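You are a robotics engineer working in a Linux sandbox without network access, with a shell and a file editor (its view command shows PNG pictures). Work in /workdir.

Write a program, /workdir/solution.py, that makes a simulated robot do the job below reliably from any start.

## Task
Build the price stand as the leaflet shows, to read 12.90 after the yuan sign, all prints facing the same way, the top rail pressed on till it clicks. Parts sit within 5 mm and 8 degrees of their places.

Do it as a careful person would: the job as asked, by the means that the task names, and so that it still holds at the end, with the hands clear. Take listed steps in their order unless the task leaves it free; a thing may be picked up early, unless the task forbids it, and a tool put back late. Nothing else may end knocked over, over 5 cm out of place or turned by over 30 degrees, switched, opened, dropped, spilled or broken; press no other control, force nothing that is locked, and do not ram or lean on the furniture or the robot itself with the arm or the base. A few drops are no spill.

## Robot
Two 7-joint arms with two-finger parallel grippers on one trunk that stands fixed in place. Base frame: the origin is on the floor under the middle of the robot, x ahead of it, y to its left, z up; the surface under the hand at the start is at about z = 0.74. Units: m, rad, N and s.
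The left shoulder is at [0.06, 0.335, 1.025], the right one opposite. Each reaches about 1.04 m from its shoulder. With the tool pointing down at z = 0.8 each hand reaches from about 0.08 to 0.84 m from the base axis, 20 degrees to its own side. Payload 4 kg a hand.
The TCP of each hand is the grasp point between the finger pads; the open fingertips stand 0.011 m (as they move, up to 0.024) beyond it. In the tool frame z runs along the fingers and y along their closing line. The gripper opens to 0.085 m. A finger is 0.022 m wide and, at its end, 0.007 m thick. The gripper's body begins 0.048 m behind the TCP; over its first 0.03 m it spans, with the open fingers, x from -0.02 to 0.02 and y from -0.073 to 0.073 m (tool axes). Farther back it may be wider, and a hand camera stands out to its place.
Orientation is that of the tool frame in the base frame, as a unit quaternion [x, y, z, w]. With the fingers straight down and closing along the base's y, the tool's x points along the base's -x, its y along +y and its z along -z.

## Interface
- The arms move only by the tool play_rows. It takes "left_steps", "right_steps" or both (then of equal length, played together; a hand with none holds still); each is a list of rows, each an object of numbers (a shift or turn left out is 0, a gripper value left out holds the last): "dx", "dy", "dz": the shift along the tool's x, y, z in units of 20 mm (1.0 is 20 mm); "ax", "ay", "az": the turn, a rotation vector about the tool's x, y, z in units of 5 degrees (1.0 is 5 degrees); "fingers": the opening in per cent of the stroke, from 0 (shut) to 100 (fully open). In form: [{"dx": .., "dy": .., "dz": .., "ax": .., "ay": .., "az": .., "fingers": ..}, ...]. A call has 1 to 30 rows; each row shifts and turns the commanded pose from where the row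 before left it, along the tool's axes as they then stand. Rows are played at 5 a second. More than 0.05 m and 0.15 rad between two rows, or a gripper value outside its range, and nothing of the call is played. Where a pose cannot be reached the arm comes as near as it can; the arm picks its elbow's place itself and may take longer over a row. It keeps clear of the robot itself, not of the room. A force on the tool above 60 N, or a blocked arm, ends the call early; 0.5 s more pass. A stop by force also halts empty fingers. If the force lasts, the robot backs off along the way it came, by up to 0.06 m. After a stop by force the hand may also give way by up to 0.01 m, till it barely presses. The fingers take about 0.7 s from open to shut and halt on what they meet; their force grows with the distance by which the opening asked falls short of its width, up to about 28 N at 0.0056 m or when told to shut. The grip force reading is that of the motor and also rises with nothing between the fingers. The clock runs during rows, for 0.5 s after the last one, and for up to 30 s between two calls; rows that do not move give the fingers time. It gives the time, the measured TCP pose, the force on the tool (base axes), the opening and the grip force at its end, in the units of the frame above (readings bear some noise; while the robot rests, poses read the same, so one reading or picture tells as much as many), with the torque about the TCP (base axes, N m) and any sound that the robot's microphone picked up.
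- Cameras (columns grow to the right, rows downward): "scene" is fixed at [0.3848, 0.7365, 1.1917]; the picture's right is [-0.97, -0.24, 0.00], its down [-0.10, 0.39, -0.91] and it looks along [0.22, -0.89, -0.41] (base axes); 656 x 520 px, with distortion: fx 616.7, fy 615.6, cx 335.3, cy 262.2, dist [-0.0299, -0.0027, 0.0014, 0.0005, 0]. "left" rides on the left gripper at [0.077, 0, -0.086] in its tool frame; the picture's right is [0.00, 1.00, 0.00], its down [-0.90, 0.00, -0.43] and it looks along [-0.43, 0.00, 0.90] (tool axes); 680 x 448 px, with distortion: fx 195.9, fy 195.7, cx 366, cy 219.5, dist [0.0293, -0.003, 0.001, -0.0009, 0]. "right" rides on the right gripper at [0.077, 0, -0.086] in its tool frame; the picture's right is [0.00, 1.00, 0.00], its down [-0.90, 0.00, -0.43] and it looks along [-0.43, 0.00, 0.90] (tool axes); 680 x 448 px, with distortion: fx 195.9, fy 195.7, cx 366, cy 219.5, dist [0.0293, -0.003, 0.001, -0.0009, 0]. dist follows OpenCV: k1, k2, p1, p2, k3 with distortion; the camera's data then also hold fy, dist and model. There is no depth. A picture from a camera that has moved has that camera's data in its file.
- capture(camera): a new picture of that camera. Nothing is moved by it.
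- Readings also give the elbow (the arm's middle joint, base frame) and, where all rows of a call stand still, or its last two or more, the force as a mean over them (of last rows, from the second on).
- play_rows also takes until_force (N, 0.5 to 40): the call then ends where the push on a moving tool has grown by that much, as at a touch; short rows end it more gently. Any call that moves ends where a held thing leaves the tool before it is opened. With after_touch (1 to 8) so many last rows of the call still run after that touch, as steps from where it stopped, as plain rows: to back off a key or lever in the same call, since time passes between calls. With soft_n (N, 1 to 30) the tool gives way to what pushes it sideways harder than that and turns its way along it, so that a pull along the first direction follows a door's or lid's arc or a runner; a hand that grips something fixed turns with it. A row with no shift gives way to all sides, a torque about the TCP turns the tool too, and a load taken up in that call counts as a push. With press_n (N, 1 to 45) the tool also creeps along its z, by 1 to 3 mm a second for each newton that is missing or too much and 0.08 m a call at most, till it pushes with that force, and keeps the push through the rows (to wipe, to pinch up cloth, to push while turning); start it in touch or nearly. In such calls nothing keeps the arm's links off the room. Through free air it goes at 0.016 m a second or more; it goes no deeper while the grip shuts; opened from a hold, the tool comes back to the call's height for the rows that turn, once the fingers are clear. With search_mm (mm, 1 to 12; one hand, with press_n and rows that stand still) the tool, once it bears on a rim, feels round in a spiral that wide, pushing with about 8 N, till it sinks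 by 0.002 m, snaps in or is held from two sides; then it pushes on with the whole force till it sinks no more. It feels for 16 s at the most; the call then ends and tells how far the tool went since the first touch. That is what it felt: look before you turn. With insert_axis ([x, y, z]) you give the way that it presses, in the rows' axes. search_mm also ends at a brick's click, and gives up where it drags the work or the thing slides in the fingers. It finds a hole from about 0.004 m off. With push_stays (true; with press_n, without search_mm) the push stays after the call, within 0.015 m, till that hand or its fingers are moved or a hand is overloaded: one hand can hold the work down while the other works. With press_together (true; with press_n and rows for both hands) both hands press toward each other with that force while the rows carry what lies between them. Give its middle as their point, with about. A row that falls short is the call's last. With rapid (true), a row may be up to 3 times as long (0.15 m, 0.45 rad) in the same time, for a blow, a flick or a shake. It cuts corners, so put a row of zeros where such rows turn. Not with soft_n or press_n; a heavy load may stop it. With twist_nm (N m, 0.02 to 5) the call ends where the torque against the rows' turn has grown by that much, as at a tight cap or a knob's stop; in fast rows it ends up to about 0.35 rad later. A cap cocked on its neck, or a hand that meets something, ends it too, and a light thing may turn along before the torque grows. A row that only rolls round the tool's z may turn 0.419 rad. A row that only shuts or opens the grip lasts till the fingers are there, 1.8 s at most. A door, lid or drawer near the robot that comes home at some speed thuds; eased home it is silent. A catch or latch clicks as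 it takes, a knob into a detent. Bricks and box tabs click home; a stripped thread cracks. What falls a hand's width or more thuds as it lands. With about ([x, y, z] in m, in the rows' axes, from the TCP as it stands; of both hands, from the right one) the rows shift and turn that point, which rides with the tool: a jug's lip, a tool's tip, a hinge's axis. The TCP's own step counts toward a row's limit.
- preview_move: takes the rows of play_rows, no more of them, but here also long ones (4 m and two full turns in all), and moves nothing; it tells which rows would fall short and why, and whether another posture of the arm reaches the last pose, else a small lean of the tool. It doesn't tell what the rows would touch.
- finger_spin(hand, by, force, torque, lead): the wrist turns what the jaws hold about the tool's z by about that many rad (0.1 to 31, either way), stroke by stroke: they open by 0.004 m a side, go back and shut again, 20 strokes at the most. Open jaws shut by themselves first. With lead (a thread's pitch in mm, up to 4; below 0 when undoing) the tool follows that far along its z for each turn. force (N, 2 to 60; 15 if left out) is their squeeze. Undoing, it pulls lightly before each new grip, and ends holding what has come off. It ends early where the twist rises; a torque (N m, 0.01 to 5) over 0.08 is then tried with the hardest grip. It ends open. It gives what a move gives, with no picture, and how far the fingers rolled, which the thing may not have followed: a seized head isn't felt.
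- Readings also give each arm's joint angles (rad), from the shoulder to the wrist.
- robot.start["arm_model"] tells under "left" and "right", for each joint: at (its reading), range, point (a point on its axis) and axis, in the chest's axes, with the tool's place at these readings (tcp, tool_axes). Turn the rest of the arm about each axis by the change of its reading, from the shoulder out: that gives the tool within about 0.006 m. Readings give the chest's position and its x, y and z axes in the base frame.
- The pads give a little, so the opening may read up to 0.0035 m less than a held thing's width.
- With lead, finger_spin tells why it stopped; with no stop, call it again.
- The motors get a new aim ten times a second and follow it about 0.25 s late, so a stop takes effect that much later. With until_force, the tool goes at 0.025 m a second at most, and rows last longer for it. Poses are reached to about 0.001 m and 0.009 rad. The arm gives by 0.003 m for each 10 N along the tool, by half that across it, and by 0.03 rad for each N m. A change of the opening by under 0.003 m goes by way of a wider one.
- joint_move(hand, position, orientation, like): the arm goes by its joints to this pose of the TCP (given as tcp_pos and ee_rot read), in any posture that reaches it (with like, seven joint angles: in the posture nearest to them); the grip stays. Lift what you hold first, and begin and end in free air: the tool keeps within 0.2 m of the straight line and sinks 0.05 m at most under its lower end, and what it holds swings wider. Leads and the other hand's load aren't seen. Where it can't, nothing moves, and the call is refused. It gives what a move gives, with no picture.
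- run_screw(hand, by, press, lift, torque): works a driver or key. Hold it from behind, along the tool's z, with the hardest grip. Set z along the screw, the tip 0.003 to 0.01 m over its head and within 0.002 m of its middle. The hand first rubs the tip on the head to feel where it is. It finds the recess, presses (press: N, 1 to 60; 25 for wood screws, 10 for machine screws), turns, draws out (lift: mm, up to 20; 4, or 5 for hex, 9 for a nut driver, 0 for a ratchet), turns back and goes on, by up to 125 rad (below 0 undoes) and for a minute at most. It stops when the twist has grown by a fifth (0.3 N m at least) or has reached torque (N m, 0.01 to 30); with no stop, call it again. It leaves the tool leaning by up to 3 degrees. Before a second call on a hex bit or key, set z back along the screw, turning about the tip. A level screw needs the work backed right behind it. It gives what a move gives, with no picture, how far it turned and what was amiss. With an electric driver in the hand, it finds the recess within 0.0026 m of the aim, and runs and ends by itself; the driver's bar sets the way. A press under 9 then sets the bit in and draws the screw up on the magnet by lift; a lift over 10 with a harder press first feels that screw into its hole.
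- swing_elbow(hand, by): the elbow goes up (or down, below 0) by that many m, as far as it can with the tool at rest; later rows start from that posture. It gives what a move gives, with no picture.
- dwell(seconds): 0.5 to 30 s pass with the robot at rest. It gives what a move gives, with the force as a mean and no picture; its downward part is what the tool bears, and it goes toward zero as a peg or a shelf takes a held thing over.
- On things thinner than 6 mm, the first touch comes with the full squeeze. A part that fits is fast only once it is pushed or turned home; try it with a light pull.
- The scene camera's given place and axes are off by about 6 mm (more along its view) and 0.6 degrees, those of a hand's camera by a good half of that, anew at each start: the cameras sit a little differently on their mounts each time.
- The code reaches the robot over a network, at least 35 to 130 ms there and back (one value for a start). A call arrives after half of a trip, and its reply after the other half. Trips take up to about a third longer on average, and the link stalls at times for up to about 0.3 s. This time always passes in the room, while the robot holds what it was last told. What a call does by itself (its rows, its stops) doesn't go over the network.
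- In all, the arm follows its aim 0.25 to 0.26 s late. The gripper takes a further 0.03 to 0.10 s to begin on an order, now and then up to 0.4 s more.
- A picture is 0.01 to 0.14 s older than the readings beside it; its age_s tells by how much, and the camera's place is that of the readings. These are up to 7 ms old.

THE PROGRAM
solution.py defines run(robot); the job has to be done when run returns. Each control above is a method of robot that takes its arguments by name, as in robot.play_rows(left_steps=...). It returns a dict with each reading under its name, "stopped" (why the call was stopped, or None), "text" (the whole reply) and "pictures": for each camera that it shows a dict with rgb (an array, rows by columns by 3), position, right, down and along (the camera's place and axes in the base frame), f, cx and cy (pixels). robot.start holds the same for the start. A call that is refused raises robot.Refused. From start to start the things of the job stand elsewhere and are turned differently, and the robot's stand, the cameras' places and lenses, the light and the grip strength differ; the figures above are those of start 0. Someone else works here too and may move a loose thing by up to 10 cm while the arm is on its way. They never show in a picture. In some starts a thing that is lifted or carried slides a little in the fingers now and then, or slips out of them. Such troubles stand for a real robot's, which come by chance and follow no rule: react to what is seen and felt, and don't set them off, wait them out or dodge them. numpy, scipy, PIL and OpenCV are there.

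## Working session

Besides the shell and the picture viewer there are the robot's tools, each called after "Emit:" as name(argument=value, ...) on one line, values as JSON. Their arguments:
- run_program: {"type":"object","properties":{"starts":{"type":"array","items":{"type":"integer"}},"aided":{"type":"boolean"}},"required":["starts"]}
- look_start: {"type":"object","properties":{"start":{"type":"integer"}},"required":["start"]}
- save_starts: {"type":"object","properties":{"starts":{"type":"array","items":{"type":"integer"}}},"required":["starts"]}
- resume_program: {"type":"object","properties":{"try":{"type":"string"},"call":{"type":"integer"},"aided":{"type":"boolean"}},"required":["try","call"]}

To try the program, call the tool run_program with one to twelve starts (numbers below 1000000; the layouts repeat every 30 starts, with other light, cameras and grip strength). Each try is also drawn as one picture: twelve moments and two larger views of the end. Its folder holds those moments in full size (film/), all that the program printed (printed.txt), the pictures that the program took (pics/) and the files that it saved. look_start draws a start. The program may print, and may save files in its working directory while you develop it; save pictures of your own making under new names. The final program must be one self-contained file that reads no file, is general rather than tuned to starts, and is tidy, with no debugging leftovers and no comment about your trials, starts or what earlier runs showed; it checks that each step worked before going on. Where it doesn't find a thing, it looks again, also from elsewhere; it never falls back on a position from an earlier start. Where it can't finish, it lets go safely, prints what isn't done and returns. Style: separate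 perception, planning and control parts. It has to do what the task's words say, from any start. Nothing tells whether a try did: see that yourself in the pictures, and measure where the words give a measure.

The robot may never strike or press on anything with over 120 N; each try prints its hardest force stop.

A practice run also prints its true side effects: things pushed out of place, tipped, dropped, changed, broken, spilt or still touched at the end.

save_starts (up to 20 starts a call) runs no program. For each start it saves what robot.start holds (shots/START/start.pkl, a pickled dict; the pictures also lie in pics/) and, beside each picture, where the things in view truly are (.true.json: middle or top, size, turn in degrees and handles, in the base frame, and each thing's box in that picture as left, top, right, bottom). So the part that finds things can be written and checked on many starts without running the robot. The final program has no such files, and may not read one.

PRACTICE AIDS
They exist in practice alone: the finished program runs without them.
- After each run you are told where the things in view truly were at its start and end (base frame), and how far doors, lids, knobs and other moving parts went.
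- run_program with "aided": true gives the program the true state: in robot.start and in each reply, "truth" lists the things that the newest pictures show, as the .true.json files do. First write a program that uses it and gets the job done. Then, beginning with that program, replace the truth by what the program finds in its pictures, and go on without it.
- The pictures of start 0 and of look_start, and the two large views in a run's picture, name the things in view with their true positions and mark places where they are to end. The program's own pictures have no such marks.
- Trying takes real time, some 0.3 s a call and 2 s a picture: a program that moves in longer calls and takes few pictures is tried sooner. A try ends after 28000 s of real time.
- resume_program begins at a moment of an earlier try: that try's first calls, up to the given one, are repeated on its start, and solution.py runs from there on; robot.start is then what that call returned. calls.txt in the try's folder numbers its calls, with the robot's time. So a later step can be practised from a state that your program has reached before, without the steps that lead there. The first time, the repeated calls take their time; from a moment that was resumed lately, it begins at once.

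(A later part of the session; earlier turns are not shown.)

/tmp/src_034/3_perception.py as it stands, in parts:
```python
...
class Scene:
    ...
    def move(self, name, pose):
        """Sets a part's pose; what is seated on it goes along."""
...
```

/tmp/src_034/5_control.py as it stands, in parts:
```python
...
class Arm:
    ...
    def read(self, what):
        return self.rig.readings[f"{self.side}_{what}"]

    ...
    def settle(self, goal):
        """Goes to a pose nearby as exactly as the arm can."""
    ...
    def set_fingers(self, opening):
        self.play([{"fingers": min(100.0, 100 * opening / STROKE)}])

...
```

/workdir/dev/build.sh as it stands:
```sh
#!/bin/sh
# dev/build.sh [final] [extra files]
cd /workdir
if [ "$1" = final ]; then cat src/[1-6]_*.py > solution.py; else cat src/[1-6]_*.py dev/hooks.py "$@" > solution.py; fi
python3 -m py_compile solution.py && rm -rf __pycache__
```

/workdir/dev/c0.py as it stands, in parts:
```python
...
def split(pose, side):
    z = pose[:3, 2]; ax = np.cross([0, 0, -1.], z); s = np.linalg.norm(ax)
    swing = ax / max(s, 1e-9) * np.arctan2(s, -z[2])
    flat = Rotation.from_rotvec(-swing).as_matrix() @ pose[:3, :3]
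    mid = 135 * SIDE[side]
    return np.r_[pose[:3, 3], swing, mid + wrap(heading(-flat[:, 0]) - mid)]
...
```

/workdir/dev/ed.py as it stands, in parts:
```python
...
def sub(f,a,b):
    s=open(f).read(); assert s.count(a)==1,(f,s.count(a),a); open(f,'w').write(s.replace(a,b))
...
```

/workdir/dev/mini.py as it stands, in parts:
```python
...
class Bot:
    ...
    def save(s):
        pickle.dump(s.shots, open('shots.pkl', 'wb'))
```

```bash
cd /workdir && cat src/5_control.py
```

```text
# ======================================================================================
# Control
# ======================================================================================

ELBOW_UP = [0.0, 0.5, -0.3, 1.5, 0.15, 1.15, 1.5]
ROW_KEYS = ("dx", "dy", "dz", "ax", "ay", "az")
ROW_UNITS = np.repeat([0.02, np.radians(5)], 3)


class Setback(Exception):
    """A step didn't go as planned; the scene says how things stand now."""

    def __init__(self, reason, stuck=None):
        super().__init__(reason)
        self.stuck = stuck  # the arm that needs a fresh posture


class Rig:
    """The link to the robot, and both arms."""

    def __init__(self, robot, scene):
        self.robot, self.scene, self.readings = robot, scene, robot.start
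        self.heard_click = False
        self.arms = {side: Arm(self, side) for side in SIDE}

    def call(self, control, **arguments):
        try:
            self.readings = getattr(self.robot, control)(**arguments)
        except self.robot.Refused as refusal:
            raise Setback(f"{control} was refused: {refusal}") from refusal
        heard = [line for line in self.readings["text"].splitlines() if line.startswith("heard")]
        self.heard_click |= any("snap" in line or "click" in line for line in heard)
        for arm in self.arms.values():
            arm.update()
        for arm in self.arms.values():
            arm.check_load()
        return self.readings["stopped"]

    def look(self, *arms):
        """A new view from each of these arms' cameras."""
        views = []
        for arm in arms:
            picture = self.robot.capture(camera=arm.side)["pictures"][arm.side]
            axes = [picture[axis] for axis in ("right", "down", "along")]
            tool = frame(nearest_rotation(axes), picture["position"]) @ inv(MOUNT)
            arm.offsets.append(tool[:3, 3] - arm.reading[:3, 3])
            arm.update()
            tools = {arm.side: tool, arm.other.side: arm.other.offset @ arm.other.reading}
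            hands = {s: (hand_body(self.scene.hands[s].opening), tools[s]) for s in SIDE}
            views.append(View(arm.side, picture, hands, self.scene))
        return views


class Arm:
    """Moves one hand, and keeps the scene's record of it up to date."""

    def __init__(self, rig, side):
        self.rig, self.scene, self.side = rig, rig.scene, side
        self.offsets = []  # of the camera's given place from the pose that is read
        start = rig.robot.start
        chest = frame(nearest_rotation(start["chest axes"]), start["chest position"])
        self.hand = self.scene.hands[side] = Hand(side, Chain(start["arm_model"][side], chest))
        self.update()

    def read(self, what):
        return self.rig.readings[f"{self.side}_{what}"]

    @property
    def other(self):
        return self.rig.arms[other_side(self.side)]

    @property
    def reading(self):
        return frame(Rotation.from_quat(self.read("ee_rot")).as_matrix(), self.read("tcp_pos"))

    @property
    def offset(self):
        return shift(*np.median(self.offsets, axis=0)) if self.offsets else EYE

    @property
    def pose(self):
        return self.scene.errors[self.side, "arm"] @ self.offset @ self.reading

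    def update(self):
        hand = self.hand
        hand.pose, hand.opening = self.pose, self.read("gripper_width")
        hand.angles = np.array(self.read("joint angles"))
        if hand.load:
            self.scene.poses[hand.load] = hand.pose @ inv(hand.grip.pose)

    def check_load(self):
        name = self.hand.load
        if name and self.hand.opening < max(1.5 * MM, self.hand.grip.width - 7 * MM):
            self.hand.load = None
            self.scene.forget(name)
            raise Setback(f"the {name} left the fingers")

    # ---- Short moves ----

    def play(self, rows, **options):
        """Plays rows. Says whether they were stopped, which only a guard may do."""
        stopped = self.rig.call("play_rows", **{f"{self.side}_steps": rows}, **options)
        if stopped and not options:
            raise Setback(f"the {self.side} arm was stopped: {stopped}", self)
        return bool(stopped)

    def follow(self, poses, step=0.04, opening=None, **options):
        """Goes through poses in straight lines. Says whether a guard stopped it."""
        aims = [self.pose]
        for goal in poses:
            start, whole = aims[-1], untwist(inv(aims[-1]) @ goal)
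            count = int(max(norm(whole[:3]) / step, norm(whole[3:]) / 0.145)) + 1
            aims += [start @ twist(whole * (k + 1) / count) for k in range(count)]
        steps = [untwist(inv(a) @ b) / ROW_UNITS for a, b in zip(aims, aims[1:])]
        rows = [dict(zip(ROW_KEYS, values.tolist())) for values in steps]
        if opening is not None:
            rows[0]["fingers"] = min(100.0, 100 * opening / STROKE)
        size = 30 if options else 14
        for first in range(0, len(rows), size):
            if self.play(rows[first : first + size], **options):
                return True
            distance, angle = gap(self.pose, aims[min(first + size, len(rows))])
            if not options and (distance > 0.016 or angle > 6):
                raise Setback(f"the {self.side} arm fell short", self)
        return False

    def settle(self, goal):
        """Goes to a pose nearby as exactly as the arm can."""
        start = self.pose
        if self.follow([goal], step=0.01, until_force=8):
            self.follow([start], step=0.01)
            raise Setback(f"the {self.side} hand met something")
        for _ in range(4):
            error = self.pose[:3, 3] - goal[:3, 3]
            if norm(error[:2]) < 0.6 * MM and abs(error[2]) < MM and gap(self.pose, goal)[1] < 0.4:
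                break
            self.follow([shift(z=2 * MM) @ goal, goal])

    def lift(self, height, step=0.008):
        self.follow([shift(z=height) @ self.pose], step)

    def back_off(self, distance, step=0.015):
        self.follow([self.pose @ shift(z=-distance)], step)

    def pushing_down(self, force):
        return {"press_n": force, "insert_axis": (-self.pose[2, :3]).tolist()}

    def press(self, force, rows, **options):
        """Pushes straight down for the time of some rows."""
        self.play([{}] * rows, **self.pushing_down(force), **options)

    def ease_off(self):
        """Takes away most of the push that is left after pressing."""
        self.press(2, 6)

    def wipe(self, force, way):
        """Shifts the hand while it pushes straight down."""
        self.press(force, 4)
        self.follow([shift(*way) @ self.pose], step=0.004, **self.pushing_down(force))

    # ---- Long moves ----

    def go(self, goal, opening=None):
        """Goes to a pose over whatever is in the way. Says whether there was a way."""
        widest = max(self.hand.opening, opening or 0)
        poses = route(self.scene, replace(self.hand, opening=widest), goal)
        if poses is None:
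            return False
        if poses[0, 2, 3] > self.pose[2, 3] + 3 * MM:
            self.follow(poses[:1], step=0.025)
        self.follow([*poses[2:-1:2], poses[-1]], opening=opening)
        sag = SHOULDER[2] + elbow_and_wrist(self.side, self.pose)[0][2] - self.read("elbow")[2]
        if sag > 0.02:
            self.rig.call("swing_elbow", hand=self.side, by=sag - 5 * MM)
        if poses[-1, 2, 3] > goal[2, 3] + MM:
            self.follow([goal], step=0.025)
        return True

    def go_past(self, goal, opening=None):
        """As go, but if need be after the other hand has made room."""
        if self.go(goal, opening):
            return True
        for make_room in () if self.other.hand.load else (self.other.park, self.other.raise_up):
            if make_room() and self.go(goal, opening):
                return True
        return False

    def go_first(self, choices, goal_of=lambda choice: choice, opening=None):
        """Goes to the first of some choices to which there is a way. Gives that choice."""
        for choice in itertools.islice(choices, 8):
            if self.go_past(goal_of(choice), opening):
                return choice
        raise Setback(f"the {self.side} hand finds no way", self)

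    def is_at(self, pose):
        return gap(self.pose, pose)[0] < 0.02

    def park(self):
        """Takes the hand out of the way. Says whether that changed anything."""
        away = self.is_at(park_pose(self.side)) or self.is_at(raised_pose(self.side))
        return not away and self.go(park_pose(self.side))

    def raise_up(self):
        return not self.is_at(raised_pose(self.side)) and self.go(raised_pose(self.side))

    def home(self):
        """Goes by the joints from high up to the park pose, with the elbow up."""
        goal = park_pose(self.side)
        pose = {
            "position": goal[:3, 3].tolist(),
            "orientation": Rotation.from_matrix(goal[:3, :3]).as_quat().tolist(),
        }
        self.rig.call("joint_move", hand=self.side, like=ELBOW_UP, **pose)

    def free_itself(self):
        """Gets out of a posture from which the arm can't go on."""
        with suppress(Setback):
            self.park()
        if not self.is_at(park_pose(self.side)):
            inward = shift(min(0, 0.55 - self.pose[0, 3]) / 2, 0, 1.12 - self.pose[2, 3])
            with suppress(Setback):
                self.follow([shift(z=0.06) @ self.pose, inward @ self.pose], step=0.02)
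        self.home()

    # ---- The fingers ----

    def set_fingers(self, opening):
        self.play([{"fingers": min(100.0, 100 * opening / STROKE)}])

    def close_on(self, name, grasp):
        """Comes in to a grasp from just behind it, shuts the fingers and checks the width."""
        grip, tool = grasp.grip, grasp.tool(self.scene.poses[name])
        self.settle(tool @ shift(z=-30 * MM))
        if grip.shallow:
            touched = self.follow([tool @ shift(z=-3 * MM)], until_force=4)
            touched = touched or self.follow([tool @ shift(z=4 * MM)], step=MM, until_force=2.5)
        else:
            touched = self.follow([tool], step=0.005, until_force=5)
        if carry(inv(tool), self.pose[:3, 3])[2] < -4 * MM:
            self.back_off(30 * MM)
            raise Setback(f"the fingers met something on the way to the {name}")
        if touched:
            self.back_off(finger_reach(grip.width) - finger_reach(grasp.opening) + 0.5 * MM)
        self.set_fingers(0)
        if not max(1.5 * MM, grip.width - 3.5 * MM) < self.hand.opening < grip.width + 2.5 * MM:
            self.set_fingers(grasp.opening)
            self.back_off(30 * MM)
            raise Setback(f"the fingers didn't close on the {name} as they should")
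        slide = carry(inv(tool), self.pose[:3, 3]) * [1, 0, 1]
        self.hand.load, self.scene.rests[name] = name, self.scene.poses[name]
        self.hand.grip, self.hand.setbacks = replace(grip, pose=grip.pose @ shift(*slide)), 0
        self.update()

    def let_go(self, spare=12 * MM):
        """Opens the fingers a little and draws them back."""
        name, self.hand.load = self.hand.load, None
        self.scene.rests[name] = self.scene.poses[name]
        self.set_fingers(self.hand.grip.width + spare)
        self.back_off(APPROACH)
```

```bash
cd /workdir && grep -H "left the tool" runs/0{1,2,3}*/log.txt | grep "\. play" | sed -E 's#runs/([^/]*)/log.txt: *([0-9.]*) .*play_ (left|right) .*\] ([0-9.]+) \[.*\((left|right) hand\).*#\1 \2 \3 \4 \5#' | awk '{n++; if ($4>0.0015 || $3!=$5) print} END {print n}' | cut -c1-200; grep -c "heard: thud" runs/03[345]*/log.txt | grep -v ":0"; grep -H "thud" runs/0{1,2,3}*/log.txt | grep -v "left the tool" | cut -c1-170 | tail -20
```

```text
022_start374 811.9 left 0.0215 left
022_start374 967.8 left 0.0001 right
035_start482 349.4 left 0.0002 right
035_start486 285.3 right 0.004 left
64
runs/035_start480/log.txt:1
runs/035_start482/log.txt:2
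runs/035_start486/log.txt:2
runs/022_start383/log.txt: 889.6      . play_ left {} [424.7  80.4 974.3] 0.0509 [-0.8, -0.3, -0.1]  ['heard: thud']
runs/023_start393/log.txt: 839.3      . play_ right {} [509.2 -83.8 995.8] 0.016 [0.3, 0.4, -0.5]  ['heard: thud']
runs/023_start398/log.txt: 385.5      . play_ right {} [ 513.   -40.4 1007.8] 0.0167 [1.1, -0.5, 0.3]  ['heard: thud']
runs/023_start398/log.txt: 578.2      . play_ right {} [643.1 -68.6 929.1] 0.0166 [0.0, -0.7, -0.4]  ['heard: thud']
runs/023_start402/log.txt: 516.8      . play_ right {} [ 421.7 -106.7 1008.3] 0.0167 [0.6, 0.8, 0.6]  ['heard: thud']
runs/023_start402/log.txt: 720.2      . play_ left {} [516.5  -8.5 971.5] 0.0501 [-0.4, -0.9, 0.0]  ['heard: thud']
runs/023_start406/log.txt: 252.0      . play_ right {} [ 377.9   12.8 1008.1] 0.017 [-0.2, -0.1, 0.6]  ['heard: thud']
runs/023_start406/log.txt: 610.1      . play_ right {} [514.1 -58.3 951.9] 0.0167 [-0.5, 0.0, 0.8]  ['heard: thud']
runs/023_start406/log.txt: 851.9      . play_ right {} [502.9 -40.1 999.6] 0.0159 [0.1, -0.8, 0.6]  ['heard: thud']
runs/023_start411/log.txt: 391.0      . play_ right {} [ 512.4 -121.   956.3] 0.017 [-0.2, -0.2, -1.1]  ['heard: thud']
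runs/023_start417/log.txt: 757.7      . play_ right {} [ 516.1 -191.   943.5] 0.0168 [-0.4, 0.0, -0.3]  ['heard: thud']
runs/023_start417/log.txt:1094.5      . play_ right {} [ 592.2 -137.3  960.5] 0.0161 [-0.1, 0.0, 0.3]  ['heard: thud']
runs/024_start422/log.txt: 266.1      . play_ right {} [412.2 -96.7 960.6] 0.0 [-0.6, 0.5, 0.6]  ['heard: thud']
runs/030_start421/log.txt: 719.9      . play_ left {} [467.7 106.5 918.3] 0.0299 [-0.4, 0.2, 0.2]  ['heard: thud']
runs/030_start437/log.txt: 289.1      . play_ left {} [457.3  23.3 939. ] 0.0297 [-0.5, -0.1, -0.5]  ['heard: thud']
runs/031_start450/log.txt:1336.2    . dwell right {} [ 360.1 -369.3 1000.4] 0.0047 [0.9, 0.7, -0.9]  ['heard: thud']
runs/031_start458/log.txt: 524.1    . dwell right {} [439.1 -41.2 999. ] 0.0 [0.3, -0.6, 0.7]  ['heard: thud, thud, thud']
runs/035_start482/log.txt: 345.4      . play_ right {} [610.9 -84.6 948.5] 0.0 [0.2, 0.1, -1.1]  ['heard: thud']
runs/035_start486/log.txt: 381.1        . play_ right {} [ 500.  -199.6  949.3] 0.0853 [0.2, -0.5, 0.5]  ['heard: thud']
runs/035_start486/log.txt:1155.4      . play_ right {} [ 582.5 -125.2  972.9] 0.0 [-0.2, 0.3, 0.8]  ['heard: thud']
```

```bash
cd /workdir && sed -n 1,58p dev/hooks.py | cut -c1-260
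```

```text
# ---------------- development logging (not in the final file) ----------------
import warnings; warnings.simplefilter('ignore', UserWarning)
import pickle, time, traceback, copy
np.set_printoptions(suppress=True, linewidth=200, precision=4)
_LOG = open('log.txt', 'w'); _SHOTS = []; _ST = {'d': 0, 'rig': None, 'truth': {}}
_TRUE = {'price stand foot':'foot','square pole':'pole','figure cassette':'cassette','yuan sign tile':'tile yuan','figure one tile':'tile 1','figure two tile':'tile 2','figure nine tile':'tile 9','figure nought tile':'tile 0','sale star':'star','name plate':'n
def _log(*a): print('%6.1f' % (_ST['rig'].readings['clock'] if _ST['rig'] else 0), '  ' * _ST['d'], *a, file=_LOG, flush=True)
def _p(p): return '(%.1f %.1f %.1f|%.1f %.1f %.1f)' % tuple(np.r_[p[:3, 3] * 1000, Rotation.from_matrix(p[:3, :3]).as_euler('xyz', degrees=True)])
def _s(a):
    if isinstance(a, np.ndarray): return _p(a) if a.shape == (4, 4) else str(a.round(3)) if a.size < 7 else 'arr'
    if isinstance(a, Arm): return a.side
    if isinstance(a, Grasp): return 'grasp(%s w%.0f o%.0f %s)' % (a.side, a.grip.width * 1000, a.opening * 1000, _p(a.grip.pose))
    if isinstance(a, (float, np.floating)): return '%.3f' % a
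    if isinstance(a, (str, int, bool, np.bool_)): return str(a)
    if isinstance(a, tuple): return ' '.join(map(_s, a))
    return ''
def _terr(n):
    t = _ST['truth'].get(n); sc = _ST['rig'].scene
    if t is None or n not in sc.poses: return ''
    return 'ERR %s %.1f' % (((carry(sc.poses[n], KINDS[n].body.middle) - t['centre']) * 1000).round(1), (heading(sc.poses[n][:3, 0]) - t["yaw"] + 180) % 360 - 180)
def _wrap(cls, name):
    f = getattr(cls, name)
    def g(self, *a, **k):
        _log(name, getattr(self, 'side', ''), *map(_s, a)); _ST['d'] += 1
        try: return f(self, *a, **k)
        except Setback as e:
            if not hasattr(e, 'told'): e.told = 1; _log('SETBACK', e)
            raise
        finally: _ST['d'] -= 1
    setattr(cls, name, g)
for _n in 'take_hold drag set_down hand_over insert tamp do_step stand_down'.split(): _wrap(Builder, _n)
for _n in 'find_again study show survey'.split(): _wrap(Scout, _n)
for _n in 'close_on free_itself'.split(): _wrap(Arm, _n)
_call = Rig.call
def _c(self, control, **k):
    _ST['rig'] = self
    try: return _call(self, control, **k)
    finally:
        r = self.readings; extra = [l.replace("tool went since the first touch", "went")[:130] for l in r['text'].split('\n') if l and not l.startswith(('hardest', 'stops so', 'left_', 'right_', 'chest', 'clock')) and 'changed by as much' not in l and 'joints 
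        side = k.get('hand') or ('left' if 'left_steps' in k else 'right'); o = {a: b for a, b in k.items() if a in ('press_n', 'until_force', 'search_mm')}
        if extra or o or control == 'swing_elbow' or k.get(side + '_steps') == [{'fingers': 0.0}]: _log('.', control[:5], side, o, (self.arms[side].pose[:3, 3] * 1000).round(1), r[side + '_gripper_width'], r[side + '_wrist_force'], r[side + '_elbow'] if contro
Rig.call = _c
_look = Rig.look
def _l(self, *arms):
    cap = self.robot.capture; got = []
    class R:
        def __getattr__(s, n): return getattr(rob, n)
        def capture(s, **k):
            r = cap(**k); got.append(r); return r
    rob = self.robot; self.robot = R()
    try: V = _look(self, *arms)
    finally: self.robot = rob
    _ST['truth'] = {}
    for v, r in zip(V, got):
        T = {_TRUE.get(t['name']): t for t in r.get('truth') or []}; _ST['truth'].update(T)
        pic = dict(r['pictures'][v.side]); v.index = len(_SHOTS)
```

```bash
cd /workdir && python3 - <<'E'
exec(open('/workdir/dev/ed.py').read())
sub(C,'''        grip, tool = grasp.grip, grasp.tool(self.scene.poses[name])
        self.settle(''','''        grip, pose = grasp.grip, self.scene.poses[name]
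        tool = grasp.tool(pose)
        self.settle(''')
sub(C,'''        self.set_fingers(0)
        if not max''','''        with suppress(Setback):  # a hand that passes the part on may lose it just then
            self.set_fingers(0)
        if not max''')
sub(C,'''        self.hand.load, self.scene.rests[name] = name, self.scene.poses[name]
''','''        self.scene.move(name, pose)
        self.hand.load, self.scene.rests[name] = name, pose
''')
sub(C,'''        name, self.hand.load = self.hand.load, None
        self.scene.rests[name] = self.scene.poses[name]
''','''        name, self.hand.load = self.hand.load, None
        if name:
            self.scene.rests[name] = self.scene.poses[name]
''')
E
sed -n '/def close_on/,$p' src/5_control.py; sed -n 484,560p runs/035_start486/log.txt | cut -c1-200 | head -20; ls runs/035_start486/pics | tail -40 | grep png | tr '\n' ' '
```

```text
    def close_on(self, name, grasp):
        """Comes in to a grasp from just behind it, shuts the fingers and checks the width."""
        grip, pose = grasp.grip, self.scene.poses[name]
        tool = grasp.tool(pose)
        self.settle(tool @ shift(z=-30 * MM))
        if grip.shallow:
            touched = self.follow([tool @ shift(z=-3 * MM)], until_force=4)
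            touched = touched or self.follow([tool @ shift(z=4 * MM)], step=MM, until_force=2.5)
        else:
            touched = self.follow([tool], step=0.005, until_force=5)
        if carry(inv(tool), self.pose[:3, 3])[2] < -4 * MM:
            self.back_off(30 * MM)
            raise Setback(f"the fingers met something on the way to the {name}")
        if touched:
            self.back_off(finger_reach(grip.width) - finger_reach(grasp.opening) + 0.5 * MM)
        with suppress(Setback):  # a hand that passes the part on may lose it just then
            self.set_fingers(0)
        if not max(1.5 * MM, grip.width - 3.5 * MM) < self.hand.opening < grip.width + 2.5 * MM:
            self.set_fingers(grasp.opening)
            self.back_off(30 * MM)
            raise Setback(f"the fingers didn't close on the {name} as they should")
        slide = carry(inv(tool), self.pose[:3, 3]) * [1, 0, 1]
        self.scene.move(name, pose)
        self.hand.load, self.scene.rests[name] = name, pose
        self.hand.grip, self.hand.setbacks = replace(grip, pose=grip.pose @ shift(*slide)), 0
        self.update()

    def let_go(self, spare=12 * MM):
        """Opens the fingers a little and draws them back."""
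        name, self.hand.load = self.hand.load, None
        if name:
            self.scene.rests[name] = self.scene.poses[name]
        self.set_fingers(self.hand.grip.width + spare)
        self.back_off(APPROACH)


1127.6  do_step  star
1127.6    take_hold  star
1135.5      go left [ 342.  105.  969.  -30.    0. -120.] j67 [ 50. -47.] ey 0.315
1142.6      go right [ 753. -295.  855.   -0.    0.   90.] j67 [ 85. -86.] ey -0.2768
1142.6      confirm star [189] sup 0.69 moved (-1.1 -0.5 0.0|0.0 -0.0 -0.3) 
1142.6      close_on right star grasp(right w4 o24 (0.0 0.0 68.3|180.0 0.0 0.0))
1143.8        . play_ right {'until_force': 8} [ 753.  -294.5  845. ] 0.0241 [0.0, -0.4, 0.0]  []
1148.6        . play_ right {'until_force': 5} [ 751.1 -294.2  814.7] 0.0241 [0.1, 0.6, 0.0]  []
1149.7        . play_ right {} [ 750.9 -294.2  814.3] 0.0038 [-0.5, 0.5, 0.2]  []
1151.1    insert  right
1155.4      . play_ right {} [ 582.5 -125.2  972.9] 0.0 [-0.2, 0.3, 0.8]  ['heard: thud']
1155.4      go FAILED right (492.5 -32.9 1025.1|-177.4 -0.1 74.5) at (582.5 -125.2 972.9|-179.5 1.1 16.9) [0.398, 0.668, 0.066, 1.141, -0.052, 1.351, -0.038]
1155.4      SETBACK the star left the fingers
1157.0    find_again  star
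1158.0      . play_ right {} [ 583.8 -127.3  972.5] 0.0 [1.5, -2.0, -0.7]  ['stopped in row 1 (right hand): the held thing left the tool; the commanded pose is now the measured one']
1158.0      go FAILED right (549.8 -269.2 907.9|180.0 0.0 -0.0) at (583.8 -127.3 972.5|-179.5 1.1 16.7) [0.394, 0.668, 0.066, 1.14, -0.051, 1.353, -0.04]
1159.9      go right [ 550. -269.  908.    0.    0.  180.] j67 [58. -2.] ey -0.2903
1163.3      go right [ 570.  -53.  935.  -30.    0. -120.] j67 [102.  21.] ey -0.0981
1163.3      NO WAY left [ 367. -103.  902.    0.  -15.   90.]
1167.6      go right [ 360. -370. 1000.   -0.   -0.  -90.] j67 [64. 98.] ey -0.3383
741_right.png 743_right.png 745_right.png 747_right.png 749_right.png 751_right.png 753_right.png 768_right.png 769_left.png 771_right.png 772_left.png 790_left.png 791_right.png 794_left.png 795_right.png 800_left.png 801_right.png 806_right.png 808_right.png 811_right.png 
```

```bash
cd /workdir && sh dev/build.sh && python3 - <<'E'
import glob
from PIL import Image
fs=sorted(glob.glob('runs/035_start486/pics/*.png'), key=lambda f:int(f.split('/')[-1].split('_')[0]))
sel=fs[-36:-16][::2][:9]
print([f.split('/')[-1] for f in sel])
W=Image.new('RGB',(680*3*2//3,448*3*2//3))
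for i,f in enumerate(sel): W.paste(Image.open(f).resize((453,298)),((i%3)*453,(i//3)*298))
W.save('v/a.png')
E
```

```text
['675_left.png', '679_left.png', '686_left.png', '693_left.png', '702_right.png', '717_right.png', '723_right.png', '728_right.png', '741_right.png']
```

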